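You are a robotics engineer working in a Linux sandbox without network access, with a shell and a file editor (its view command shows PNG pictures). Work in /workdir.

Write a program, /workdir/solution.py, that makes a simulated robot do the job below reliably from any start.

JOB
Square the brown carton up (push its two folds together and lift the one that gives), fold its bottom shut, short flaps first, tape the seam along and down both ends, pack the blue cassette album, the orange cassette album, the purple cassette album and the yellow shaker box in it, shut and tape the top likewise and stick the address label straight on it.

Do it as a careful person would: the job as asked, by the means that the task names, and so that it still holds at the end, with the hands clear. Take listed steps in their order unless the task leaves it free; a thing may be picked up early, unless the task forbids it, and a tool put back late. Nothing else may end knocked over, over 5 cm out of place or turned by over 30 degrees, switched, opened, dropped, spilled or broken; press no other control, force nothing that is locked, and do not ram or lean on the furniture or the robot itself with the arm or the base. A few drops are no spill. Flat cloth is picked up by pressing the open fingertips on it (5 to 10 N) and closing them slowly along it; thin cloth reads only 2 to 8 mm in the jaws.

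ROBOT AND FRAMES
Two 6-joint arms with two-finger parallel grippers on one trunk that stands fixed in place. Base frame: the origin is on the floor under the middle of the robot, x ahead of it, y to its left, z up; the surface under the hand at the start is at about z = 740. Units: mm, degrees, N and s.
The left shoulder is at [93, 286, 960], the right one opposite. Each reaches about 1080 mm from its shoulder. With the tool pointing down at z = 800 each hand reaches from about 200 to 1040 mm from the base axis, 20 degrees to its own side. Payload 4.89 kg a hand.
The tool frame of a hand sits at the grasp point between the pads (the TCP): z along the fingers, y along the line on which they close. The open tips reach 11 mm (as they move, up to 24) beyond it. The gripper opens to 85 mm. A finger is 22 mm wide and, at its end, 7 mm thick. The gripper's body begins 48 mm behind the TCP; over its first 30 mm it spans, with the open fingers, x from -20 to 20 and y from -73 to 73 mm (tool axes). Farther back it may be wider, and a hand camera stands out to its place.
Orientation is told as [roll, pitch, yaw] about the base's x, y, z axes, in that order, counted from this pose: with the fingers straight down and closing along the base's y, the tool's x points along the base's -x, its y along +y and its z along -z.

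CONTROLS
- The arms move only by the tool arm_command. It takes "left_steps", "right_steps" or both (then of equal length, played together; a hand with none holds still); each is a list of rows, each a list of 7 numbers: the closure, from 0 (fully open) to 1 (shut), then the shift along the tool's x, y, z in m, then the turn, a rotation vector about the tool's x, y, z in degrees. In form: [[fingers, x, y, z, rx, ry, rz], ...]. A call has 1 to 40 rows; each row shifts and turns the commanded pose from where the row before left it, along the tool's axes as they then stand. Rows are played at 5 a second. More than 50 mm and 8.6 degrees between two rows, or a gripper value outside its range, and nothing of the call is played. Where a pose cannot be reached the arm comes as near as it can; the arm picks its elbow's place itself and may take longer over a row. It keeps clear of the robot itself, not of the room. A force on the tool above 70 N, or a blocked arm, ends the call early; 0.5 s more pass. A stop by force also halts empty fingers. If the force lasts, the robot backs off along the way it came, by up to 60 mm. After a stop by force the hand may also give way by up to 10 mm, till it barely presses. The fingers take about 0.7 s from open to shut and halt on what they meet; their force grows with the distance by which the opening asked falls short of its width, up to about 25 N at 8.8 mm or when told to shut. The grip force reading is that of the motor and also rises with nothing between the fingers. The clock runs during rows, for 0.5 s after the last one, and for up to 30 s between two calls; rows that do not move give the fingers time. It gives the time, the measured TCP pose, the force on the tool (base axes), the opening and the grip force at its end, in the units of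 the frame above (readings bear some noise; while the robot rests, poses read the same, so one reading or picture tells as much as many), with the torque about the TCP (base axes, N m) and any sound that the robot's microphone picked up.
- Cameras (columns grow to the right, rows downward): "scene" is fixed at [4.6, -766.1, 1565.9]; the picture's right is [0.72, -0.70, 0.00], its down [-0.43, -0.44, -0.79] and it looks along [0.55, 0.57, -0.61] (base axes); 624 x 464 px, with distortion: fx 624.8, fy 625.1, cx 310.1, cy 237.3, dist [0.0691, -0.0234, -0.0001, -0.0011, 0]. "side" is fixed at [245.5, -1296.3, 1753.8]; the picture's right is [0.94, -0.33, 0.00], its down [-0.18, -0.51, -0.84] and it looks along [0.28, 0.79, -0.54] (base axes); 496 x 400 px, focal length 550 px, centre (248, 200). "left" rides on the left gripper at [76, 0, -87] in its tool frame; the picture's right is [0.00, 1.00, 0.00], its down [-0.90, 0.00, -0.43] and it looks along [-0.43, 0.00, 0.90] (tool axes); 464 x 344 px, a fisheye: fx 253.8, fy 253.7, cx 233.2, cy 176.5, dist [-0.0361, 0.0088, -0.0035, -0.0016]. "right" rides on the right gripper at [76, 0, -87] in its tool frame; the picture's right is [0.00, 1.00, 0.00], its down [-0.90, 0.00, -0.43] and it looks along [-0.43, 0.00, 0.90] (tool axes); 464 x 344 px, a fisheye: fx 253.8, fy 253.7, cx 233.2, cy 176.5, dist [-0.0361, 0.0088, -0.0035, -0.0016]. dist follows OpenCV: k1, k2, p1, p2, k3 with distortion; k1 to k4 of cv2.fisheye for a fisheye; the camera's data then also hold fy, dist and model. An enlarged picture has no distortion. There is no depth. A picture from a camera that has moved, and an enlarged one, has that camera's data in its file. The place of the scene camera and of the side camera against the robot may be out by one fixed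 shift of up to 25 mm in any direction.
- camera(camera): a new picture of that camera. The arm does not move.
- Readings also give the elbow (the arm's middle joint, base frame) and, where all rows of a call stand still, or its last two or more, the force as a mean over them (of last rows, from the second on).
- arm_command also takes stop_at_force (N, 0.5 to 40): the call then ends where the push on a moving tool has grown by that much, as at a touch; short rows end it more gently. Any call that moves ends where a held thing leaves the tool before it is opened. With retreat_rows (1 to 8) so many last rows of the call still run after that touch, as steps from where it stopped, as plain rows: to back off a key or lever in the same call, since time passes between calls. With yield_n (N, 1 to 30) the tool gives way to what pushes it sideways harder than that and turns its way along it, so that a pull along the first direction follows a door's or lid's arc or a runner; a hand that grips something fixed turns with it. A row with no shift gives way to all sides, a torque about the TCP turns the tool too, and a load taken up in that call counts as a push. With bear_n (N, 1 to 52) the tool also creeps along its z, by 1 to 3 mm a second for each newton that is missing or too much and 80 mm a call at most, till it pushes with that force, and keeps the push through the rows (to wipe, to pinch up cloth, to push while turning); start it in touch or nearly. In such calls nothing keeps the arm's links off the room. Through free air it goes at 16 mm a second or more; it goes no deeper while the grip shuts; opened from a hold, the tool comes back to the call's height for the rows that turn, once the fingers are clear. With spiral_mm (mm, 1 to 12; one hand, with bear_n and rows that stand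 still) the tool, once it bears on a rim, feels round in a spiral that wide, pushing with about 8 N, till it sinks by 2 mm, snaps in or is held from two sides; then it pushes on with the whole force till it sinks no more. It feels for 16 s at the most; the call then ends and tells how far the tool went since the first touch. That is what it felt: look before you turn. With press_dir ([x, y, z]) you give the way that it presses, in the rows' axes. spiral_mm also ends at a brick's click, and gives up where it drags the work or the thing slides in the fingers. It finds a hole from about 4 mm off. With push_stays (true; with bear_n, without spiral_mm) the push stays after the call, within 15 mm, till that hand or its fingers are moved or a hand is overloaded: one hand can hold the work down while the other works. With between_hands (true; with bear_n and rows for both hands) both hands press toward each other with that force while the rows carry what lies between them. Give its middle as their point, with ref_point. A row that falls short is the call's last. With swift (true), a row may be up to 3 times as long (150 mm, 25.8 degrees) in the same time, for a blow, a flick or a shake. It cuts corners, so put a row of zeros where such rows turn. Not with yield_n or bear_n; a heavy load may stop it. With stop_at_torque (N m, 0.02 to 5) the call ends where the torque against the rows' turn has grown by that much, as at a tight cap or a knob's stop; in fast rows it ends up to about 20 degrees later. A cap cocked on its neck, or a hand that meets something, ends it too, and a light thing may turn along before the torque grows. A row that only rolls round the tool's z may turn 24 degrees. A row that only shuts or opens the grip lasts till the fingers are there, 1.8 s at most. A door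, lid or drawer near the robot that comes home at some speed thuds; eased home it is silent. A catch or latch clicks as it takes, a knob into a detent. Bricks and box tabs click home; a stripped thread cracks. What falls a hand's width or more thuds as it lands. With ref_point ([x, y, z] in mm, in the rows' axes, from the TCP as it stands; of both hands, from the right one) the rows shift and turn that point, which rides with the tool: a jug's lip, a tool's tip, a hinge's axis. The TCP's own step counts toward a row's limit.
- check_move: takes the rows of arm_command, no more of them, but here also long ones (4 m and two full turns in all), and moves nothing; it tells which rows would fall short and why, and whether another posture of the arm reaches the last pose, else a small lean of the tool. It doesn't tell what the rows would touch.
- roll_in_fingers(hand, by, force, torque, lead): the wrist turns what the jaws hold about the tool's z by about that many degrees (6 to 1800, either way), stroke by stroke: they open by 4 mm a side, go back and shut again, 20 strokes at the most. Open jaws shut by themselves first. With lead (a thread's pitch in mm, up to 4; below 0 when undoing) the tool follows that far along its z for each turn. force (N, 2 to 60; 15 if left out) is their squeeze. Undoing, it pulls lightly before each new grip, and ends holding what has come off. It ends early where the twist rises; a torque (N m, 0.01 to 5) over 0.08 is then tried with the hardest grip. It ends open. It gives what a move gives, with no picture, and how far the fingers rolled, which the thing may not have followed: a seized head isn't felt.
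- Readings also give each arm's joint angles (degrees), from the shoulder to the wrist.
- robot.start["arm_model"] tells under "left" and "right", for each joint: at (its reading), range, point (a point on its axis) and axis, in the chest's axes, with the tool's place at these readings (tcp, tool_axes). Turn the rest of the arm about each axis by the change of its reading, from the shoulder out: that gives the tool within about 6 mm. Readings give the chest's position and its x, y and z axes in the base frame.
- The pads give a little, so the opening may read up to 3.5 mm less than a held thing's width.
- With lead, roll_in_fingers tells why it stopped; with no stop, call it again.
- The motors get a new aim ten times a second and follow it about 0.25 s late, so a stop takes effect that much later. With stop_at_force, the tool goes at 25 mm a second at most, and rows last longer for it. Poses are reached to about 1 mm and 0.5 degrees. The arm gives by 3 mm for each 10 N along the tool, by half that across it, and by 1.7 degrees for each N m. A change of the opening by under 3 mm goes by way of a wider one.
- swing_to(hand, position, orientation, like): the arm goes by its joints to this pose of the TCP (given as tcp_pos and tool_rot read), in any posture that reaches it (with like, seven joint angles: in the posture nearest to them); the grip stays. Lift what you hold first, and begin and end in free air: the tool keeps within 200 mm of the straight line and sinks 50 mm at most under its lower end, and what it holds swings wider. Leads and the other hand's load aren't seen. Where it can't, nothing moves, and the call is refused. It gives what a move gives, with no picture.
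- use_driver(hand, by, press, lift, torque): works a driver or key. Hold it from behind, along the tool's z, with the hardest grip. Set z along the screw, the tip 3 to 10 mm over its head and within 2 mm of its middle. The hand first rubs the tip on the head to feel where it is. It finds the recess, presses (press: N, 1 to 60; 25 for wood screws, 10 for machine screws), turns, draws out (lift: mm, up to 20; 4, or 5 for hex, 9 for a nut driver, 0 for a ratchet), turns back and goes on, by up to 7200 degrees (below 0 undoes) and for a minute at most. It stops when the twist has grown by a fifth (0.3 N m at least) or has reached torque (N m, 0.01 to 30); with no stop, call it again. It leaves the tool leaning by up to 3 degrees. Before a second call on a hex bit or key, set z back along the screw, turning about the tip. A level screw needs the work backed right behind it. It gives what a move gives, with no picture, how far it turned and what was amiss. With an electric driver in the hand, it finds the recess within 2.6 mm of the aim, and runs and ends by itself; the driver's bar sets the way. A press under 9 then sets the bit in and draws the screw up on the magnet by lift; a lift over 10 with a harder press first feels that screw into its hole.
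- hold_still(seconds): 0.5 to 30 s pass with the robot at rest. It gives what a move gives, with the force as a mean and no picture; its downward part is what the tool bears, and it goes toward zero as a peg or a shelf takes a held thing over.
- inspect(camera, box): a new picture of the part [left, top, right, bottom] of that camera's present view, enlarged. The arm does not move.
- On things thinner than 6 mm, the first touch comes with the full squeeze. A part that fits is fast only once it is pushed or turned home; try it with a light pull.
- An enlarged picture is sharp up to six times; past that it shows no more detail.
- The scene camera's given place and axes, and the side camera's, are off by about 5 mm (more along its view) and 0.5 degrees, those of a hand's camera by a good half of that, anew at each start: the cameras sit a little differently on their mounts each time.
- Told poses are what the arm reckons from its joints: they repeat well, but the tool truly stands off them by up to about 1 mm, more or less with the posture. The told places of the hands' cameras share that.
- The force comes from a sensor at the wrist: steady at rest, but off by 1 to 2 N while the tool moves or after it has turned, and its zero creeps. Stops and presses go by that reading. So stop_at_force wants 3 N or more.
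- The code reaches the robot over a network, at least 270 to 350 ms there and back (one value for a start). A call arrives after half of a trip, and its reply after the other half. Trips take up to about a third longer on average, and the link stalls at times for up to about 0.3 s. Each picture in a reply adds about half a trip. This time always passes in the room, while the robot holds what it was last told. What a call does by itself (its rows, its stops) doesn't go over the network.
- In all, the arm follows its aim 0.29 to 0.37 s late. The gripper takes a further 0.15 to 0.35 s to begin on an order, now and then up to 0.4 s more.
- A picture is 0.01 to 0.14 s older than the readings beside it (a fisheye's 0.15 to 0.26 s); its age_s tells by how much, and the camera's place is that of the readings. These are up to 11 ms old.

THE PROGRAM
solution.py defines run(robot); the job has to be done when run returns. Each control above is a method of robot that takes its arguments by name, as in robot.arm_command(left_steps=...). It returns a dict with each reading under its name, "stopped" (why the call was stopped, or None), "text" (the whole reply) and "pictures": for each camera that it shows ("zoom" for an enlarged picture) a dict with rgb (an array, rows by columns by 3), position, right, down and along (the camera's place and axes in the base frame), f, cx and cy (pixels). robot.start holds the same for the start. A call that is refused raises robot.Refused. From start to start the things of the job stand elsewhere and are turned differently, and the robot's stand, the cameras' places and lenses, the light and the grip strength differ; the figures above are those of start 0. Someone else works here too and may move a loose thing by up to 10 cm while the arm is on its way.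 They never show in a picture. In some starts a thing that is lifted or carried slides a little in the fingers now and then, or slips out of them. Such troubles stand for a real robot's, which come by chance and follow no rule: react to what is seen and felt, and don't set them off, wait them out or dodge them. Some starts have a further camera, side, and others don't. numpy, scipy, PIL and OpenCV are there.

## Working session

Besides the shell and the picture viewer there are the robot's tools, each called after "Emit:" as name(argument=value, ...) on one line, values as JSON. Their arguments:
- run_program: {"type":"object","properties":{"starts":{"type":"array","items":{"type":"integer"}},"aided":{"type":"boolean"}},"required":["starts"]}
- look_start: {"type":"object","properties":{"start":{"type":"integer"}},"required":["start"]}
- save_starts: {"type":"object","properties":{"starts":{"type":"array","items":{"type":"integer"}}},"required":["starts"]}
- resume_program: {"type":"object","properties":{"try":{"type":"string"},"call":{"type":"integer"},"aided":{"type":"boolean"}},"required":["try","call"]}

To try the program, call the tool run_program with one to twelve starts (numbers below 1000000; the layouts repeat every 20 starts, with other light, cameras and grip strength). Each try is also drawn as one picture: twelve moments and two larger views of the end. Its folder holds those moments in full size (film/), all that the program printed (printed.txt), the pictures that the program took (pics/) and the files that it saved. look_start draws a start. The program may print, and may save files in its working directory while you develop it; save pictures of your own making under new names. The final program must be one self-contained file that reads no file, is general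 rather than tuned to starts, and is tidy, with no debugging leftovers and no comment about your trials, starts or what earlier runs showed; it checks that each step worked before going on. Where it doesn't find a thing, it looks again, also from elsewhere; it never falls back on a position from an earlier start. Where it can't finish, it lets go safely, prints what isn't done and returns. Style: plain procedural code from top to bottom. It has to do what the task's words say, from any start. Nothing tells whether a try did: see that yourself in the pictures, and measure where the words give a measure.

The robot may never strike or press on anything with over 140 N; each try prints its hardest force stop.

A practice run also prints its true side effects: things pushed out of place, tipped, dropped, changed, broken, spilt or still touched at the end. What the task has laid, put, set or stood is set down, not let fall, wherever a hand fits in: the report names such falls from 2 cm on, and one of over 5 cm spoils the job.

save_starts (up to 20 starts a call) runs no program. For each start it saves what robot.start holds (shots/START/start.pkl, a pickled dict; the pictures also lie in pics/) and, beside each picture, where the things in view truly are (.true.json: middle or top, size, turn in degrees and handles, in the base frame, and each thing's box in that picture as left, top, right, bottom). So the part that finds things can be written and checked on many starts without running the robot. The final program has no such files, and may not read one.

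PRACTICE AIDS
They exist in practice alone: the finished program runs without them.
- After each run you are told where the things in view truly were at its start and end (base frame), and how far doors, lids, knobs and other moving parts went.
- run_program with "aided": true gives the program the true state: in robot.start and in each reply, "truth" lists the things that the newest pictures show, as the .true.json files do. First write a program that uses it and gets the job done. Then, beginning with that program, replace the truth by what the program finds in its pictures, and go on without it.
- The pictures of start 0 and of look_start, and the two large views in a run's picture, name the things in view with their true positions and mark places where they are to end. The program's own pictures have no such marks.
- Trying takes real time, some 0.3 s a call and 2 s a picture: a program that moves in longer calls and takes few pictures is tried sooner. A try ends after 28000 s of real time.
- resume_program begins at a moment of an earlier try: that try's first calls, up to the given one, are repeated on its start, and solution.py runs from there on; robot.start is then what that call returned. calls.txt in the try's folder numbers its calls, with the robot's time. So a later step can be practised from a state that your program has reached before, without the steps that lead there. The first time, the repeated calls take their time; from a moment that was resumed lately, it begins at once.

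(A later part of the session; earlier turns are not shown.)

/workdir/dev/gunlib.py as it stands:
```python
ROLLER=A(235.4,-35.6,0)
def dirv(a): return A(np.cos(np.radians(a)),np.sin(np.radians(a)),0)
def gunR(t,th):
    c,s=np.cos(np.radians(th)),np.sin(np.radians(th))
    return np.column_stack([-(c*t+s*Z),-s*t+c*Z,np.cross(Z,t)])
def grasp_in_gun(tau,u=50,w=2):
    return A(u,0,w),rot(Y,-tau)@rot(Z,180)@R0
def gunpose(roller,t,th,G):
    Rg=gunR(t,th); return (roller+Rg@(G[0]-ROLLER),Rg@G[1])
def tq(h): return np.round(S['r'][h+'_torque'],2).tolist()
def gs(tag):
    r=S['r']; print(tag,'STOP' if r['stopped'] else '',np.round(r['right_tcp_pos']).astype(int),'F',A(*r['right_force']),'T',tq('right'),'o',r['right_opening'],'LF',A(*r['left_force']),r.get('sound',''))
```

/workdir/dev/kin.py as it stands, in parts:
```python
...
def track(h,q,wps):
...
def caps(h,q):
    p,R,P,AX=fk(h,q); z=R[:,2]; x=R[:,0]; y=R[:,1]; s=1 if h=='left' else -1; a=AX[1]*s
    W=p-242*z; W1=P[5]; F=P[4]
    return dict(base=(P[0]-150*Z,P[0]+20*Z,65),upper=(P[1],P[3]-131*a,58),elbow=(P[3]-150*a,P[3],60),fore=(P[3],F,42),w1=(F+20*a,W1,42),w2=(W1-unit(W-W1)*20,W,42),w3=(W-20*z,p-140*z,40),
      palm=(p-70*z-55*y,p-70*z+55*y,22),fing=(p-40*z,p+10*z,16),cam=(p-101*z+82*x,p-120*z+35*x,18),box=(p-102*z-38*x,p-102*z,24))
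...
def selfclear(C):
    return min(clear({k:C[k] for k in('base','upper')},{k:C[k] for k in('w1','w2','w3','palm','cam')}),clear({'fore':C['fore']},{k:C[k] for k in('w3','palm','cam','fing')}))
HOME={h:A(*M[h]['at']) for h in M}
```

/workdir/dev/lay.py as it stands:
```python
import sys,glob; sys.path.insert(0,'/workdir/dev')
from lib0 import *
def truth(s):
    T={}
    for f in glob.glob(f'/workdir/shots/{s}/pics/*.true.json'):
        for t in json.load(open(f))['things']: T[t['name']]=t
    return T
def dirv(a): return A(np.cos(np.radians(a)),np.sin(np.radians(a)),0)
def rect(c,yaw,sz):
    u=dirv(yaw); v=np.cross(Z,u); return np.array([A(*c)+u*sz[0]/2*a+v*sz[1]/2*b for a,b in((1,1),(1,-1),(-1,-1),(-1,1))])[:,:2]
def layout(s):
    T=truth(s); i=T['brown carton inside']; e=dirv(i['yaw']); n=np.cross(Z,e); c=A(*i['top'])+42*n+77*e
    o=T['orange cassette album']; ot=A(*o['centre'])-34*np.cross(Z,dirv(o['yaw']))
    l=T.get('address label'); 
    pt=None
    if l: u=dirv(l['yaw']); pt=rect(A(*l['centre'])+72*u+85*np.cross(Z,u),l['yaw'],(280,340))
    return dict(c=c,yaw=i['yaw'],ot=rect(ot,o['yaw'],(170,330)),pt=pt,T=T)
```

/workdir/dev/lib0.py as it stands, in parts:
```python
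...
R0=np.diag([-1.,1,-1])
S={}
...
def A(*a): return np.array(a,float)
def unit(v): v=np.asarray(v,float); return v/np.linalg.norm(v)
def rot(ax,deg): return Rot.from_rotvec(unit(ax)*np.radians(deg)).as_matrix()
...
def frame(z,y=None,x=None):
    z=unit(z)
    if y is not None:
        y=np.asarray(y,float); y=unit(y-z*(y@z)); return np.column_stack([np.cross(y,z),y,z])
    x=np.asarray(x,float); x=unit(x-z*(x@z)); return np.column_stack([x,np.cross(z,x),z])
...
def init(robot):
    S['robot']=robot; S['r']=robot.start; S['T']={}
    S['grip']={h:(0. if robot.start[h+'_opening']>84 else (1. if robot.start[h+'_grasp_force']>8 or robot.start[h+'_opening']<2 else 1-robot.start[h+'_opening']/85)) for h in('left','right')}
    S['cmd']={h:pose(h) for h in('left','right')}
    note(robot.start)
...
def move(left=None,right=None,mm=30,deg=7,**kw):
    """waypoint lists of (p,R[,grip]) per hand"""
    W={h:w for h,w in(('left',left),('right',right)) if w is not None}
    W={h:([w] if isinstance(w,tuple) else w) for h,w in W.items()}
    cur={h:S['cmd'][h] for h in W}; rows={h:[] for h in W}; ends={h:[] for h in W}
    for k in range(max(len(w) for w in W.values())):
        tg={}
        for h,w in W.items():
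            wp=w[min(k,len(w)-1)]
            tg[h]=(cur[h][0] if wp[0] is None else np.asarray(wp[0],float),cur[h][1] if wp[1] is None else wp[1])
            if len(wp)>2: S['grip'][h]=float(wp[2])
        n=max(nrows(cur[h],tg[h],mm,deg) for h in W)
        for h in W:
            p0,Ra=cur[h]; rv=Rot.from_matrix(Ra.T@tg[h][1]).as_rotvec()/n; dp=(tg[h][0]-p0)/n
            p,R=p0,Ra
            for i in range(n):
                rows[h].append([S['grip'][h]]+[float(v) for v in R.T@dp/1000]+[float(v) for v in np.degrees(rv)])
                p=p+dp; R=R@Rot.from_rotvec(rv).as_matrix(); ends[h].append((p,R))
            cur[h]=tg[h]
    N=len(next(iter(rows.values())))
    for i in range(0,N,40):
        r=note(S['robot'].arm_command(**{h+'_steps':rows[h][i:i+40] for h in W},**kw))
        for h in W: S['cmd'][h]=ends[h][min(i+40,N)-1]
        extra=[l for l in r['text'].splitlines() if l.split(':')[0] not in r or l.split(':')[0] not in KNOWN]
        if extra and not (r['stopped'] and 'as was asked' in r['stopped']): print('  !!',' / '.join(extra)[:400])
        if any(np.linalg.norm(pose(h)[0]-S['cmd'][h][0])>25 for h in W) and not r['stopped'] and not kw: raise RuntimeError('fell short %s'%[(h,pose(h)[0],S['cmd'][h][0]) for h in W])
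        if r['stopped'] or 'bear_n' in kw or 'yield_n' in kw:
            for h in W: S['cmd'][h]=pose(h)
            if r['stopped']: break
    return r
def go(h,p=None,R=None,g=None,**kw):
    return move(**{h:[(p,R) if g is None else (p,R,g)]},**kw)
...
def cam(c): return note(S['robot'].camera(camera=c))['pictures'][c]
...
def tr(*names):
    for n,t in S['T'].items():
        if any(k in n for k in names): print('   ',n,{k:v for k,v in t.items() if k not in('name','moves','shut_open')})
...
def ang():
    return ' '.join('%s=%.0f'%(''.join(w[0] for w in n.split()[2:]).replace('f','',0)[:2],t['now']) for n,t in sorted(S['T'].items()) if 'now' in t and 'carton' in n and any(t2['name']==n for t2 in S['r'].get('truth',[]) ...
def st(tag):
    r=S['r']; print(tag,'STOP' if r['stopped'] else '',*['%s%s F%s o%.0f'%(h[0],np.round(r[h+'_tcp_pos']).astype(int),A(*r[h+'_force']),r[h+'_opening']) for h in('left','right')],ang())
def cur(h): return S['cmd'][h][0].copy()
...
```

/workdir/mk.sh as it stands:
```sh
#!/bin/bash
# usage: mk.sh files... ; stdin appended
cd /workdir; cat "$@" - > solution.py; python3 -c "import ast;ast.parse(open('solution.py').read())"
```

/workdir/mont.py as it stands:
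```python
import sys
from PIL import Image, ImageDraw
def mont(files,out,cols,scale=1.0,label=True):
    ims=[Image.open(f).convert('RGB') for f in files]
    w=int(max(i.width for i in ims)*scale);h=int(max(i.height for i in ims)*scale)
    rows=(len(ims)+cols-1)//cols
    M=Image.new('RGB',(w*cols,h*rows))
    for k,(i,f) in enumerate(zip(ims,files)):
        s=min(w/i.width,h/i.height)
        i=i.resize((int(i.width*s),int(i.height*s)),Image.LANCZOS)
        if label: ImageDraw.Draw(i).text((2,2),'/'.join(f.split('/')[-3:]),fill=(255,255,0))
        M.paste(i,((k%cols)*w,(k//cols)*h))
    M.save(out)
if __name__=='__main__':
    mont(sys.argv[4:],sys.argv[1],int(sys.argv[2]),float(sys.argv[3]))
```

```bash
cd /workdir; ls runs/016_start9/pics; cat > /tmp/k.py <<'E'
import sys; sys.path.insert(0,'/workdir/dev')
from kin import *
from lay import truth
exec(open('/workdir/dev/gunlib.py').read())
for s in (1,7,8,10,13,19):
    T=truth(s); l=T.get('address label')
    Rg=rot(Z,l['yaw']+90); H=A(*l['centre'])+Rg@rot(Z,5)@A(-29,-153,0); H[2]=773
    for tau in (0,25,35,40):
        G=grasp_in_gun(tau,50); p=H+Rg@G[0]; R=Rg@G[1]
        o=track('right',HOME['right'],[(A(550,-350,1050),rot(Z,-100)@R0),(p+Z*200,R),(p,R)])
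        q,ok=o[-1]; C=caps('right',q); print(s,l['yaw'],tau,ok,q.round(),selfclear(C),o[1][0].round(),selfclear(caps('right',o[1][0])))
E
python3 /tmp/k.py; python3 mont.py /tmp/m.png 2 1.6 runs/016_start9/pics/00[1-9]_side.png runs/016_start9/pics/01*_side.png
```

```text
000_left.json
000_left.png
000_right.json
000_right.png
000_scene.json
000_scene.png
000_side.json
000_side.png
002_right.json
002_right.png
009_right.json
009_right.png
010_side.json
010_side.png
013_right.json
013_right.png
014_side.json
014_side.png
1 -93.0 0 True [-37.  15.   0. 139. 154.  90. 146.] (80, 'fore', 'w3') [-37. -10.   0. 124. 114.  90. 146.] (80, 'fore', 'w3')
1 -93.0 25 True [-48.  22.   0. 155. 195.  73. 138.] (53, 'upper', 'w2') [-48. -22.   0. 141. 137.  73. 138.] (76, 'fore', 'w3')
1 -93.0 35 True [-54.  33.   0. 160. 216.  63. 134.] (26, 'upper', 'w2') [-54. -26.   0. 148. 146.  63. 134.] (74, 'fore', 'w3')
1 -93.0 40 True [-58.  41.   0. 161. 229.  58. 133.] (18, 'upper', 'w2') [-58. -27.   0. 151. 150.  58. 133.] (67, 'upper', 'w2')
7 -89.0 0 False [ -4.  35.   0. 103. 138.  90. 175.] (80, 'fore', 'w3') [ -4.  20.   0.  92. 111.  90. 175.] (80, 'fore', 'w3')
7 -89.0 25 True [ -5.  35.   0. 120. 180.  88. 175.] (80, 'fore', 'w3') [ -5.  12.   0. 113. 150.  88. 175.] (80, 'fore', 'w3')
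7 -89.0 35 False [ -5.  39.   0. 124. 198.  87. 175.] (73, 'fore', 'w3') [ -5.  12.   0. 119. 166.  87. 175.] (79, 'fore', 'w3')
7 -89.0 40 False [ -5.  42.   0. 125. 207.  86. 175.] (67, 'fore', 'w3') [ -5.  13.   0. 122. 175.  86. 175.] (79, 'fore', 'w3')
8 -90.0 0 True [ -6.  14.   0. 141. 155.  90. 174.] (80, 'fore', 'w3') [ -6. -12.   0. 126. 114.  90. 174.] (80, 'fore', 'w3')
8 -90.0 25 True [ -9.  25.   0. 156. 206.  86. 172.] (45, 'upper', 'w2') [ -9. -23.   0. 144. 145.  86. 172.] (79, 'fore', 'w3')
8 -90.0 35 True [-10.  40.   0. 160. 235.  84. 172.] (30, 'upper', 'w2') [-10. -25.   0. 151. 160.  84. 172.] (73, 'upper', 'w2')
8 -90.0 40 True [-11.  49.   0. 161. 250.  83. 171.] (14, 'upper', 'w3') [-11. -24.   0. 154. 169.  83. 171.] (53, 'upper', 'w2')
10 -90.0 0 False [ -4.  29.   0. 114. 143.  90. 176.] (80, 'fore', 'w3') [ -4.  11.   0. 103. 114.  90. 176.] (80, 'fore', 'w3')
10 -90.0 25 False [ -5.  31.   0. 130. 186.  88. 176.] (78, 'fore', 'w3') [ -5.   4.   0. 122. 151.  88. 176.] (80, 'fore', 'w3')
10 -90.0 35 False [ -5.  36.   0. 134. 205.  87. 176.] (69, 'fore', 'w3') [ -5.   4.   0. 129. 168.  87. 176.] (80, 'fore', 'w3')
10 -90.0 40 False [ -6.  40.   0. 135. 215.  86. 176.] (62, 'fore', 'w3') [ -6.   5.   0. 132. 177.  86. 176.] (79, 'fore', 'w3')
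13 -93.0 0 True [-13.  15.   0. 140. 154.  90. 170.] (80, 'fore', 'w3') [-13. -11.   0. 125. 114.  90. 170.] (80, 'fore', 'w3')
13 -93.0 25 True [-17.  25.   0. 155. 205.  84. 167.] (52, 'upper', 'w2') [-17. -22.   0. 143. 145.  84. 167.] (79, 'fore', 'w3')
13 -93.0 35 True [-19.  39.   0. 159. 232.  81. 167.] (34, 'upper', 'w2') [-19. -24.   0. 150. 160.  81. 167.] (77, 'upper', 'w2')
13 -93.0 40 True [-20.  48.   0. 160. 247.  79. 166.] (22, 'upper', 'w3') [-20. -23.   0. 153. 169.  79. 166.] (56, 'upper', 'w2')
19 -90.0 0 True [ -8.  15.   0. 140. 155.  90. 172.] (80, 'fore', 'w3') [ -8. -11.   0. 125. 114.  90. 172.] (80, 'fore', 'w3')
19 -90.0 25 True [-11.  25.   0. 156. 205.  85. 170.] (50, 'upper', 'w2') [-11. -22.   0. 143. 145.  85. 170.] (79, 'fore', 'w3')
19 -90.0 35 True [-12.  39.   0. 159. 233.  83. 170.] (33, 'upper', 'w2') [-12. -24.   0. 150. 161.  83. 170.] (76, 'upper', 'w2')
19 -90.0 40 True [-13.  48.   0. 160. 248.  81. 170.] (20, 'upper', 'w3') [-13. -23.   0. 154. 169.  81. 170.] (56, 'upper', 'w2')Traceback (most recent call last):
  File "/workdir/mont.py", line 15, in <module>
    mont(sys.argv[4:],sys.argv[1],int(sys.argv[2]),float(sys.argv[3]))
    ~~~~^^^^^^^^^^^^^^^^^^^^^^^^^^^^^^^^^^^^^^^^^^^^^^^^^^^^^^^^^^^^^^
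  File "/workdir/mont.py", line 4, in mont
    ims=[Image.open(f).convert('RGB') for f in files]
         ~~~~~~~~~~^^^
    fp = builtins.open(filename, "rb")
FileNotFoundError: [Errno 2] No such file or directory: 'runs/016_start9/pics/00[1-9]_side.png'
```

View /tmp/m.png

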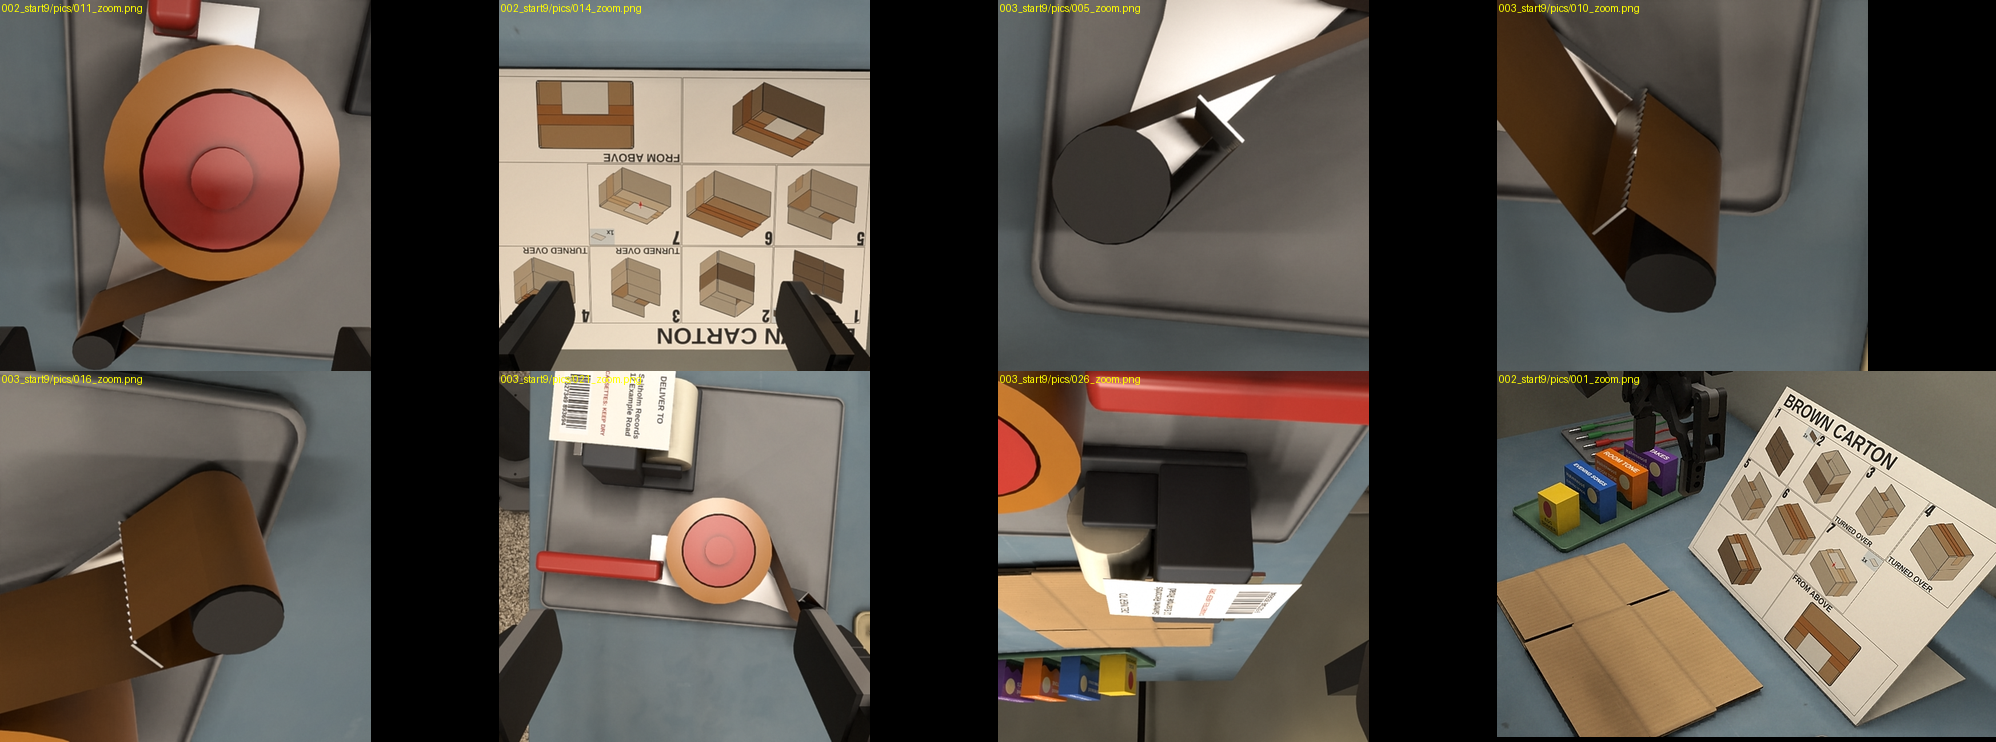

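```bash
cd /workdir; cat > dev/flaplib.py <<'E'
SHUT=(A(0,0,24.5),[A(a,b,0) for a in(-11,11) for b in(-6.5,6.5)]+[A(a,b,-6) for a in(-11,11) for b in(-13,13)])
def OPEN(s): return (A(0,45.75*s,11),[A(a,b,0) for a in(-11,11) for b in(-3.25,3.25)])
def on_flap(hinge,out,a,r,R,tip,g,lift=0):
    a=np.radians(a); d=-out*np.sin(a)+Z*np.cos(a); n=out*np.cos(a)+Z*np.sin(a)
    h=-min(n@R@c for c in tip[1])
    return (hinge+d*r+n*(1.8+h+lift)-R@tip[0],R,g)
def lean(d,deg,x): return frame(-Z*np.cos(np.radians(deg))-unit(d)*np.sin(np.radians(deg)),x=x)
def close_flaps(C,t):
    w=np.cross(Z,t)
    RL=lean(-w,12,-w); RR=lean(w-t,18,w); RR=frame(RR[:,2],y=t*np.sign(RR[:,1]@t))
    sl=lambda a,r,lift=0: on_flap(C+t*116.8-4*Z-w*30,t,a,r,RL,OPEN(np.sign(RL[:,1]@t)),0,lift)
    sr=lambda a,r,lift=0: on_flap(C-t*116.8-4*Z+w*25,-t,a,r,RR,SHUT,1,lift)
    up=lambda q,h: (q[0]+Z*h,)+q[1:]
    move(left=[up(sl(0,60,15),70),sl(0,60,15)],right=[up(sr(0,60,20),70),sr(0,60,20)],deg=8); st('pre')
    move(left=[sl(a,r) for a,r in((0,60),(20,59),(40,58),(55,58))],right=[sr(a,r) for a,r in((0,60),(20,58),(40,56),(55,54))],mm=12); st(55)
    move(left=[sl(60,62),sl(62,64)],right=[sr(75,50),sr(93,48)],mm=12); st('r90')
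    move(left=[sl(75,70),sl(85,73),sl(92,74.3)],mm=10); cam('side'); st('l90')
    R2=lean(w,18,w); TIP=(A(0,0,11),OPEN(1)[1])
    lr=lambda a,r,lift=0: on_flap(C+w*78.8,w,a,r,R2,TIP,0,lift)
    move(right=[(cur('right')+Z*110-t*30,None,1),up(lr(0,68,15),50),lr(0,68,15)]); st('pre2')
    for seq in (((0,68),(15,64),(30,60)),((45,55),(60,50)),((75,45),(90,40))):
        move(right=[lr(*x) for x in seq],mm=12); st(seq[-1])
    move(right=lr(90,40,-2)); cam('side'); st('press')
    R3=lean(t,20,t); s=np.sign(R3[:,1]@-w)
    ll=lambda a,r,lift=0: on_flap(C-w*78.8+t*85,-w,a,r,R3,OPEN(s),0,lift)
    return ll,up
E
./mk.sh dev/lib0.py dev/gunlib.py dev/flaplib.py <<'E'
def run(robot):
    init(robot)
    def W(C,t,g):
        return {h:[(C+t*115*s,frame(-Z,y=t),g)] for h,s in(('left',1),('right',-1))}
    move(**W(A(558,67,1060),Y,.6)); move(**W(A(558,67,985),Y,.6)); move(**W(A(558,67,985),Y,1)); cam('side'); st('shut')
    move(**W(A(558,67,1010),Y,1))
    for k in (15,30,45): move(**W(A(558,67,1010)+A(32,-37,0)*k/45,rot(Z,k)@Y,1))
    t=rot(Z,45)@Y
    move(**W(A(590,30,985),t,1),mm=10); st('down')
    move(**W(A(590,30,985),t,.6)); move(**W(A(590,30,1060),t,.6)); cam('side'); st('up'); tr('back wall','left wall','right wall')
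    C=A(590,30,914)
    close_flaps(C,t)
    tr('back wall','left wall','right wall'); cam('left'); cam('right')
E
```

```text
(no output)
```

Emit:
resume_program(try="012_start9", call=48, aided=true)

```text
start 9: the program ran to its end; ended at 178 s after 25 calls; force stops 0; side effects: to carton left bottom is still touched; to carton right bottom is still touched; to carton front bottom is still touched; picture: runs/017_start9/film.png
truly, at the start (base frame, mm): brown carton middle [561.0, 154.0, 742.0], turned -88.0 degrees; blue cassette album middle [673.0, 403.0, 780.0], turned -78.0 degrees; brown carton inside top [519.0, 152.0, 821.0], turned -88.0 degrees; orange cassette album middle [745.0, 420.0, 780.0], turned -76.0 degrees; purple cassette album middle [817.0, 438.0, 780.0], turned -74.0 degrees; yellow shaker box middle [600.0, 375.0, 778.0], turned -72.0 degrees; address label middle [469.0, -247.0, 819.0], turned -95.0 degrees; brown carton back wall middle [568.0, -1.0, 751.0], turned to 178.0 degrees (shut 90.0, open 0.0); brown carton right wall middle [569.0, -39.0, 744.0], turned to 2.0 degrees (shut 90.0, open 0.0); brown carton back bottom flap middle [480.0, -5.0, 751.0], turned to 0.0 degrees (shut 90.0, open 0.0); brown carton right bottom flap middle [486.0, -42.0, 744.0], turned to -0.0 degrees (shut 90.0, open 0.0); brown carton back top flap middle [655.0, 3.0, 751.0], turned to 0.0 degrees (shut 90.0, open 0.0); brown carton right top flap middle [653.0, -35.0, 744.0], turned to -0.0 degrees (shut 90.0, open 0.0); order tray middle [712.0, 412.0, 746.0], turned -76.0 degrees; label feeder middle [495.0, -249.0, 781.0], turned -95.0 degrees; red patch plug middle [788.0, 579.0, 751.0], turned -90.0 degrees
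truly, at the end (base frame, mm): brown carton middle [540.0, -23.0, 866.0], turned -49.0 degrees; blue cassette album middle [673.0, 403.0, 780.0], turned -78.0 degrees; brown carton inside top [600.0, 29.0, 909.0], turned -49.0 degrees; orange cassette album middle [745.0, 420.0, 780.0], turned -76.0 degrees; purple cassette album middle [817.0, 438.0, 780.0], turned -74.0 degrees; yellow shaker box middle [600.0, 375.0, 778.0], turned -72.0 degrees; address label middle [469.0, -247.0, 819.0], turned -95.0 degrees; brown carton front bottom flap middle [569.0, 2.0, 923.0], turned to 77.8 degrees (shut 90.0, open 0.0); brown carton back bottom flap middle [667.0, 78.0, 954.0], turned to -5.4 degrees (shut 90.0, open 0.0); brown carton left bottom flap middle [550.0, 84.0, 910.0], turned to 91.3 degrees (shut 90.0, open 0.0); brown carton back wall middle [664.0, 76.0, 866.0], turned to 92.5 degrees (shut 90.0, open 0.0); brown carton right bottom flap middle [654.0, -31.0, 912.0], turned to 88.4 degrees (shut 90.0, open 0.0); brown carton left wall middle [526.0, 115.0, 866.0], turned to 87.5 degrees (shut 90.0, open 0.0); brown carton right wall middle [679.0, -62.0, 866.0], turned to 87.5 degrees (shut 90.0, open 0.0); brown carton back top flap middle [664.0, 75.0, 779.0], turned to 1.3 degrees (shut 90.0, open 0.0); brown carton front top flap middle [541.0, -22.0, 779.0], turned to 2.4 degrees (shut 90.0, open 0.0)
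truly, parts that move: brown carton back wall turns from 90 (shut) to 0 (open) degrees: 178 at the start, 90.9 to 178 on the way, 92.5 at the end; brown carton right wall turns from 90 (shut) to 0 (open) degrees: 2 at the start, 2 to 89.1 on the way, 87.5 at the end; brown carton back bottom flap turns from 90 (shut) to 0 (open) degrees: 0 at the start, -18.5 to 0 on the way, -5.4 at the end; brown carton right bottom flap turns from 90 (shut) to 0 (open) degrees: -0 at the start, -0 to 88.4 on the way, 88.4 at the end; brown carton back top flap turns from 90 (shut) to 0 (open) degrees: 0 at the start, -0.8 to 4.4 on the way, 1.3 at the end; brown carton right top flap turns from 90 (shut) to 0 (open) degrees: -0 at the start, -0 to -0 on the way, 0 at the end; brown carton left bottom flap turns from 90 (shut) to 0 (open) degrees: 0.6 at the start, 0.5 to 91.3 on the way, 91.3 at the end; brown carton front bottom flap turns from 90 (shut) to 0 (open) degrees: -1.4 at the start, -7 to 77.8 on the way, 77.8 at the end
rce: [-0.63, -2.01, 0.84]
shut  l[558 183 985] F[ 0.   1.1 -0.3] o4 r[558 -49 985] F[-0.6 -3.1  1. ] o4 bb=-2 bw=91 fb=-1 lb=1 lt=0 lw=89 rb=1 rt=0 rw=89
down  l[508 111 985] F[-3.5  1.1  3.4] o4 r[672 -52 986] F[ 2.1 -2.5  0.2] o4 bb=-1 bw=92 fb=-1 lb=1 lt=0 lw=88 rb=1 rt=0 rw=88
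  !! left_mean force: [-1.13, -0.62, 1.86] / right_mean force: [0.2, -0.72, 0.07]
up  l[ 508  111 1060] F[-0.6 -0.9  0.9] o34 r[ 672  -50 1060] F[-0.3  0.2 -0.2] o34 bb=-1 bw=91 fb=-1 lb=0 lt=0 lw=89 rb=1 rt=0 rw=89
    brown carton left wall {'centre': [505.0, 107.0, 866.0], 'axis': [0.0, 0.0, 1.0], 'pivot': [561.0, 161.0, 866.0], 'now': 88.6}
    brown carton right wall {'centre': [675.0, -54.0, 866.0], 'axis': [0.0, 0.0, 1.0], 'pivot': [619.0, -107.0, 866.0], 'now': 88.6}
    brown carton back wall {'centre': [646.0, 83.0, 866.0], 'axis': [0.0, 0.0, 1.0], 'pivot': [728.0, 3.0, 866.0], 'now': 91.4}
pre  l[548 118 981] F[-0.5 -1.3 -2.7] o85 r[ 679 -101  994] F[-0.5  0.4  0.4] o0 bb=-1 bt=0 bw=91 fb=-1 lb=0 lt=0 lw=89 rb=1 rt=0 rw=89
55  l[593  73 962] F[-5.2  1.   4.8] o86 r[627 -49 974] F[ 2.7 -1.2  8.7] o0 bb=-6 bt=0 bw=99 fb=-6 lb=45 lt=0 lw=81 rb=44 rt=0 rw=81
r90  l[600  68 958] F[-3.5  7.8  1. ] o86 r[622 -43 953] F[-2.5 -2.7 33. ] o0 bb=-18 bt=-0 bw=98 fb=-7 ft=1 lb=52 lw=82 rb=70 rt=0 rw=82
l90  l[616  52 925] F[0.2 1.3 3. ] o85 r[621 -43 940] F[-0.1 -2.6  5.8] o0 bb=-5 bt=-1 bw=92 fb=-1 lb=90 lt=0 lw=88 rb=88 rt=0 rw=88
pre2  l[617  51 925] F[-2.3  0.2  2.3] o85 r[513 -46 993] F[-1.2  0.2  1.1] o85 bb=-5 bt=-1 bw=92 fb=-1 lb=90 lt=0 lw=88 rb=88 rw=88
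(30, 60)  l[617  52 925] F[-0.3  1.7  1.4] o86 r[548 -12 984] F[-3.2 -4.2  5.9] o85 bb=-5 bt=4 bw=92 fb=23 ft=-1 lb=90 lw=88 rb=87 rw=88
(60, 50)  l[616  51 925] F[-1.7  0.   2. ] o86 r[562   2 958] F[-0.9 -1.2  8.1] o86 bb=-5 bt=4 bw=92 fb=52 ft=-0 lb=90 lw=88 rb=87 rw=88
(90, 40)  l[615  50 924] F[-3.3 -1.5  0.3] o86 r[563   2 937] F[ 2.4  1.7 13.5] o86 bb=-5 bt=2 bw=92 fb=72 ft=2 lb=91 lw=88 rb=88 rw=88
press  l[615  50 924] F[-3.2 -1.5  0.1] o85 r[562   2 935] F[ 2.3  2.  14. ] o86 bb=-5 bt=1 bw=92 fb=77 ft=2 lb=91 lw=88 rb=88 rw=88
    brown carton left wall {'centre': [526.0, 115.0, 866.0], 'axis': [0.0, 0.0, 1.0], 'pivot': [588.0, 162.0, 866.0], 'now': 87.5}
    brown carton right wall {'centre': [679.0, -62.0, 866.0], 'axis': [0.0, 0.0, 1.0], 'pivot': [617.0, -109.0, 866.0], 'now': 87.5}
    brown carton back wall {'centre': [664.0, 76.0, 866.0], 'axis': [0.0, 0.0, 1.0], 'pivot': [738.0, -13.0, 866.0], 'now': 92.5}
```

```bash
cd /workdir; ls runs/017_start9/pics/*.png; P=runs/017_start9/pics; python3 mont.py /tmp/m.png 3 1.1 $(ls $P/*_side.png | tail -1) $(ls $P/*_left.png | tail -1) $(ls $P/*_right.png | tail -1)
```

```text
runs/017_start9/pics/074_side.png
runs/017_start9/pics/084_side.png
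runs/017_start9/pics/090_side.png
runs/017_start9/pics/097_side.png
runs/017_start9/pics/098_left.png
runs/017_start9/pics/099_right.png
```

View /tmp/m.png

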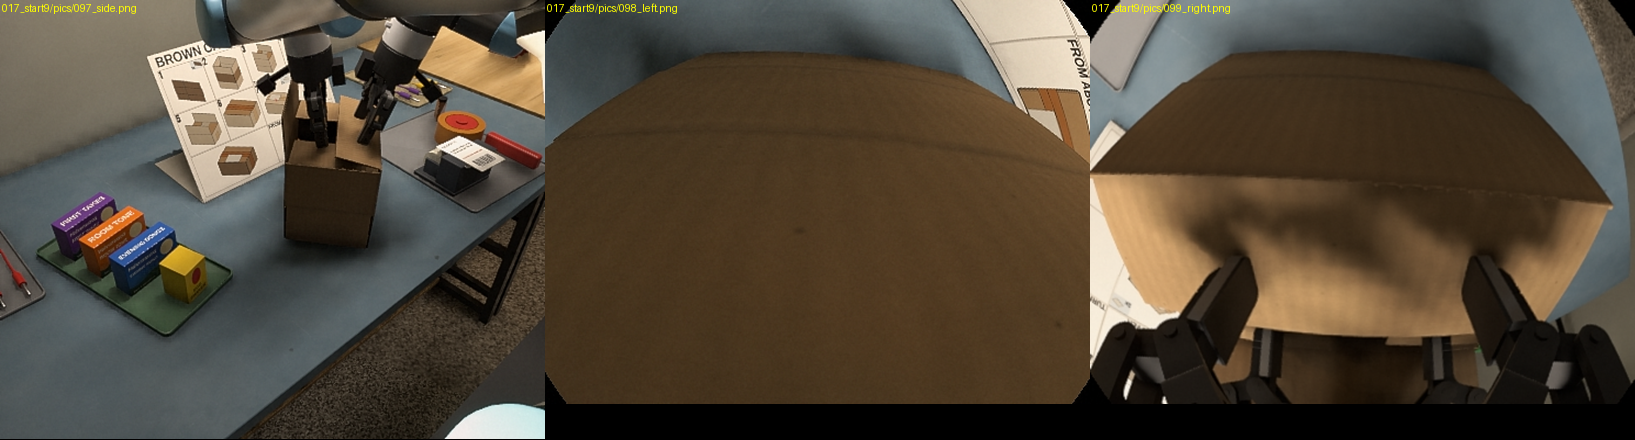

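```bash
cd /workdir; sed -n '52,60p' runs/017_start9/calls.txt; cat >> dev/lib0.py <<'E'
def cc():
    T=S['T']; now={t['name'] for t in S['r'].get('truth',[]) or []}
    for a,b in(('brown carton left wall','brown carton right wall'),('brown carton','brown carton back wall')):
        if a in now and b in now: return 'c%s y%s'%(((A(*T[a]['centre'])+A(*T[b]['centre']))/2).round().astype(int),T['brown carton']['yaw'])
    return ''
def st(tag):
    r=S['r']; print(tag,'STOP' if r['stopped'] else '',*['%s%s F%s'%(h[0],np.round(r[h+'_tcp_pos']).astype(int),np.round(r[h+'_force']).astype(int)) for h in('left','right')],ang(),cc())
E
sed -i "s/if extra and not/extra=[l for l in extra if 'mean force' not in l]\n        if extra and not/" dev/lib0.py
cat > dev/flaplib.py <<'E'
SHUT=(A(0,0,24.5),[A(a,b,0) for a in(-11,11) for b in(-6.5,6.5)]+[A(a,b,-6) for a in(-11,11) for b in(-13,13)])
def OPEN(s): return (A(0,45.75*s,11),[A(a,b,0) for a in(-11,11) for b in(-3.25,3.25)])
def on_flap(hinge,out,a,r,R,tip,g,lift=0):
    a=np.radians(a); d=-out*np.sin(a)+Z*np.cos(a); n=out*np.cos(a)+Z*np.sin(a)
    h=-min(n@R@c for c in tip[1])
    return (hinge+d*r+n*(1.8+h+lift)-R@tip[0],R,g)
def lean(d,deg,x): return frame(-Z*np.cos(np.radians(deg))-unit(d)*np.sin(np.radians(deg)),x=x)
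def up(q,h): return (q[0]+Z*h,)+q[1:]
def close_flaps(C,t):
    w=np.cross(Z,t)
    RL=lean(-w,12,-w); RR=lean(-t,40,-t)
    sl=lambda a,r,lift=0: on_flap(C+t*116.8-4*Z-w*22,t,a,r,RL,OPEN(np.sign(RL[:,1]@t)),0,lift)
    sr=lambda a,r,lift=0: on_flap(C-t*116.8-4*Z-w*26,-t,a,r,RR,SHUT,1,lift)
    move(left=[up(sl(0,60,15),70),sl(0,60,15)],right=[up(sr(0,55,15),70),sr(0,55,15)],deg=8); st('pre')
    move(left=[sl(a,r) for a,r in((0,60),(20,59),(40,58),(55,58))],right=[sr(a,r) for a,r in((0,55),(20,54),(40,52),(55,50))],mm=12); st(55)
    move(left=[sl(60,62),sl(62,64)],right=[sr(75,47),sr(95,44)],mm=12); st('r90')
    move(left=[sl(75,70),sl(85,73),sl(92,74.3)],mm=10); cam('side'); st('l90')
    R2=lean(w,18,w); TIP=(A(0,0,11),OPEN(1)[1])
    lr=lambda a,r,lift=0: on_flap(C+w*78.8-t*20,w,a,r,R2,TIP,0,lift)
    move(right=[(cur('right')+Z*60-t*50,None,1),(cur('right')+Z*130-t*50,None,1),up(lr(0,68,25),60),lr(0,68,15)]); st('pre2')
    for seq in (((0,68),(15,65),(30,62)),((45,59),(60,57)),((75,55),(90,53))):
        move(right=[lr(*x) for x in seq],mm=12); st(seq[-1])
    move(right=lr(90,53,-6)); cam('side'); st('press')
    R3=lean(t,25,t); s=np.sign(R3[:,1]@-w)
    ll=lambda a,r,lift=0: on_flap(C-w*78.8+t*72,-w,a,r,R3,OPEN(s),0,lift)
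    move(left=[(cur('left')-RL[:,2]*130,None),up(ll(0,60,15),70),ll(0,60,15)],deg=8); st('pre3')
    for seq in (((0,60),(15,57),(30,54)),((45,50),(60,45)),((75,39),(90,33))):
        move(left=[ll(*x) for x in seq],mm=12); st(seq[-1])
    move(left=ll(90,33,-8)); cam('side'); st('press')
    go('right',cur('right')-R2[:,2]*120); cam('side'); st('off')
E
./mk.sh dev/lib0.py dev/gunlib.py dev/flaplib.py <<'E'
def run(robot):
    init(robot); cam('side')
    t=rot(Z,45)@Y
    C=A(590,27,914)
    close_flaps(C,t)
    cam('left'); cam('right')
E
```

```text
52 141.6 s camera
53 143.0 s arm_command
54 144.6 s arm_command
55 146.2 s arm_command
56 147.8 s arm_command
57 149.5 s arm_command
58 151.4 s arm_command
59 153.0 s arm_command
60 153.3 s camera
```

Emit:
resume_program(try="017_start9", call=60, aided=true)

```text
start 9: the program crashed; ended at 158 s after 2 calls; force stops 0; side effects: none; picture: runs/018_start9/film.png
truly, at the start (base frame, mm): brown carton middle [561.0, 154.0, 742.0], turned -88.0 degrees; blue cassette album middle [673.0, 403.0, 780.0], turned -78.0 degrees; brown carton inside top [519.0, 152.0, 821.0], turned -88.0 degrees; orange cassette album middle [745.0, 420.0, 780.0], turned -76.0 degrees; purple cassette album middle [817.0, 438.0, 780.0], turned -74.0 degrees; yellow shaker box middle [600.0, 375.0, 778.0], turned -72.0 degrees; address label middle [469.0, -247.0, 819.0], turned -95.0 degrees; brown carton back wall middle [568.0, -1.0, 751.0], turned to 178.0 degrees (shut 90.0, open 0.0); brown carton right wall middle [569.0, -39.0, 744.0], turned to 2.0 degrees (shut 90.0, open 0.0); brown carton back bottom flap middle [480.0, -5.0, 751.0], turned to 0.0 degrees (shut 90.0, open 0.0); brown carton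 right bottom flap middle [486.0, -42.0, 744.0], turned to -0.0 degrees (shut 90.0, open 0.0); brown carton back top flap middle [655.0, 3.0, 751.0], turned to 0.0 degrees (shut 90.0, open 0.0); brown carton right top flap middle [653.0, -35.0, 744.0], turned to -0.0 degrees (shut 90.0, open 0.0); order tray middle [712.0, 412.0, 746.0], turned -76.0 degrees; label feeder middle [495.0, -249.0, 781.0], turned -95.0 degrees; red patch plug middle [788.0, 579.0, 751.0], turned -90.0 degrees
truly, at the end (base frame, mm): brown carton middle [534.0, -30.0, 866.0], turned -43.0 degrees; blue cassette album middle [673.0, 403.0, 780.0], turned -78.0 degrees; brown carton inside top [589.0, 28.0, 909.0], turned -43.0 degrees; orange cassette album middle [745.0, 420.0, 780.0], turned -76.0 degrees; purple cassette album middle [817.0, 438.0, 780.0], turned -74.0 degrees; yellow shaker box middle [600.0, 375.0, 778.0], turned -72.0 degrees; address label middle [469.0, -247.0, 819.0], turned -95.0 degrees; brown carton left bottom flap middle [505.0, 107.0, 950.0], turned to 0.5 degrees (shut 90.0, open 0.0); brown carton right bottom flap middle [674.0, -53.0, 950.0], turned to 1.1 degrees (shut 90.0, open 0.0); brown carton back bottom flap middle [646.0, 84.0, 954.0], turned to -1.4 degrees (shut 90.0, open 0.0); brown carton front bottom flap middle [533.0, -30.0, 954.0], turned to -1.4 degrees (shut 90.0, open 0.0); brown carton left wall middle [505.0, 107.0, 866.0], turned to 88.6 degrees (shut 90.0, open 0.0); brown carton right wall middle [675.0, -54.0, 866.0], turned to 88.6 degrees (shut 90.0, open 0.0); brown carton back wall middle [646.0, 83.0, 866.0], turned to 91.4 degrees (shut 90.0, open 0.0); brown carton left top flap middle [505.0, 107.0, 783.0], turned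 to 0.0 degrees (shut 90.0, open 0.0); brown carton right top flap middle [675.0, -54.0, 783.0], turned to 0.0 degrees (shut 90.0, open 0.0)
truly, parts that move: brown carton back wall turns from 90 (shut) to 0 (open) degrees: 178 at the start, 90.9 to 178 on the way, 91.4 at the end; brown carton right wall turns from 90 (shut) to 0 (open) degrees: 2 at the start, 2 to 89.1 on the way, 88.6 at the end; brown carton back bottom flap turns from 90 (shut) to 0 (open) degrees: 0 at the start, -1.5 to 0 on the way, -1.4 at the end; brown carton right bottom flap turns from 90 (shut) to 0 (open) degrees: -0 at the start, -0 to 1.1 on the way, 1.1 at the end; brown carton back top flap turns from 90 (shut) to 0 (open) degrees: 0 at the start, 0 to 0 on the way, 0 at the end; brown carton right top flap turns from 90 (shut) to 0 (open) degrees: -0 at the start, -0 to -0 on the way, 0 at the end; brown carton left bottom flap turns from 90 (shut) to 0 (open) degrees: 0.6 at the start, 0.5 to 1.3 on the way, 0.5 at the end; brown carton front bottom flap turns from 90 (shut) to 0 (open) degrees: -1.4 at the start, -1.4 to -1.4 on the way, -1.4 at the end
  !! left hand out of reach, approached as far as the arm can: row 15 (row 15: joint 6 at its end (1 is at the shoulder); short by 1.0 mm and 4.0 degrees)
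Traceback (most recent call last):
  File "solution.py", line 158, in run
    close_flaps(C,t)
    ~~~~~~~~~~~^^^^^
  File "solution.py", line 137, in close_flaps
    move(left=[up(sl(0,60,15),70),sl(0,60,15)],right=[up(sr(0,55,15),70),sr(0,55,15)],deg=8); st('pre')
    ~~~~^^^^^^^^^^^^^^^^^^^^^^^^^^^^^^^^^^^^^^^^^^^^^^^^^^^^^^^^^^^^^^^^^^^^^^^^^^^^^^^^^^^^
  File "solution.py", line 64, in move
    if any(np.linalg.norm(pose(h)[0]-S['cmd'][h][0])>25 for h in W) and not r['stopped'] and not kw: raise RuntimeError('fell short %s'%[(h,pose(h)[0],S['cmd'][h][0]) for h in W])
                                                                                                     ^^^^^^^^^^^^^^^^^^^^^^^^^^^^^^^^^^^^^^^^^^^^^^^^^^^^^^^^^^^^^^^^^^^^^^^^^^^^^^
RuntimeError: fell short [('left', array([ 530.6,  110.6, 1054.1]), array([542.8, 108.6, 980.8])), ('right', array([ 703.5,  -61.2, 1056.1]), array([719.9, -66.2, 983.8]))]
```

```bash
cd /workdir; cat >> dev/lib0.py <<'E'
def tilt_yaw(h,p,R):
    z=R[:,2]; ax=np.cross(-Z,z); s=np.linalg.norm(ax); tilt=ax/max(s,1e-9)*np.arctan2(s,-z[2])
    Q=Rot.from_rotvec(-tilt).as_matrix()@R@R0; yaw=np.degrees(np.arctan2(Q[1,0],Q[0,0]))
    sd=1 if h=='left' else -1; d=(p-242*z-A(60,420*sd,0))[:2]
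    q1=np.degrees(np.arctan2(d[1],d[0])-sd*np.arcsin(min(1,127/np.linalg.norm(d)))*0)
    return tilt,q1+(yaw-q1+180)%360-180
def way(h,a,b,n=None):
    """waypoints from a to b that keep the wrist inside its range"""
    (t0,y0),(t1,y1)=tilt_yaw(h,*a[:2]),tilt_yaw(h,*b[:2]); n=n or 4
    return [(a[0]+(b[0]-a[0])*s,Rot.from_rotvec(t0+(t1-t0)*s).as_matrix()@rot(Z,y0+(y1-y0)*s)@R0)+tuple(b[2:]) for s in np.arange(1,n+1)/n]
def travel(mm=45,deg=8.4,**W):
    out={}
    for h,ws in W.items():
        a=S['cmd'][h]; out[h]=[]
        for b in ([ws] if isinstance(ws,tuple) else ws):
            b=(a[0] if b[0] is None else b[0],a[1] if b[1] is None else b[1])+tuple(b[2:]); out[h]+=way(h,a,b); a=b
    return move(**out,mm=mm,deg=deg)
E
python3 - <<'E'
import sys; sys.path.insert(0,'/workdir/dev')
from kin import *
for h in('left','right'):
  for p in (A(590,30,950),A(450,-350 if h=='right' else 350,800)):
    for R in (R0,rot(X,40)@R0,rot(A(1,1,0),45)@R0,rot(A(1,-1,0),45)@R0):
        q,ok=track(h,HOME[h],[(p,R)])[0]; sd=1 if h=='left' else -1; d=(p-242*R[:,2]-A(60,420*sd,0))[:2]
        print(h,ok,q.round(),round(np.degrees(np.arctan2(d[1],d[0]))))
E
sed -i 's/move(left=\[up(sl(0,60,15),70)/travel(left=[up(sl(0,60,15),70)/; s/move(right=\[(cur(.right.)+Z\*60/travel(right=[(cur("right")+Z*60/; s/move(left=\[(cur(.left.)-RL/travel(left=[(cur("left")-RL/' dev/flaplib.py; grep -c travel dev/flaplib.py
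./mk.sh dev/lib0.py dev/gunlib.py dev/flaplib.py <<'E'
def run(robot):
    init(robot); cam('side')
    t=rot(Z,45)@Y
    C=A(590,27,914)
    close_flaps(C,t)
    cam('left'); cam('right')
E
```

```text
left True [ 25.  25.   0.  87. 113.  90.  25.] -36
left True [ 36.  41.   0.  64.  79. 121.  43.] -46
left True [ 29.  56.   0.  35.  47. 101.  33.] -38
left True [ 40.  30.   0.  93. 129. 135.  37.] -51
left True [-10.  10.   0. 139. 149.  90. -10.] -10
left True [ 13.  22.   0. 132. 143. 129.  16.] -30
left True [  6.  28.   0. 112. 102. 116.  15.] -20
left True [ 11.  34.   0. 150. 212. 126.   2.] -35
right True [ 29.  30.   0.  80. 110.  90.  29.] 40
right True [ 16.  25.   0. 102. 140.  52.  21.] 29
right True [16. 37.  0. 72. 84. 52.  7.] 27
right True [ 24.  24.   0. 114. 182.  75.  30.] 39
right True [-10.  10.   0. 139. 149.  90. -10.] 10
right True [-32.  14.   0. 138. 128.  57. -39.] -12
right True [-21.  25.   0. 117.  99.  73. -27.] -6
right True [-40.  22.   0. 161. 188.  45. -38.] -11
3
```

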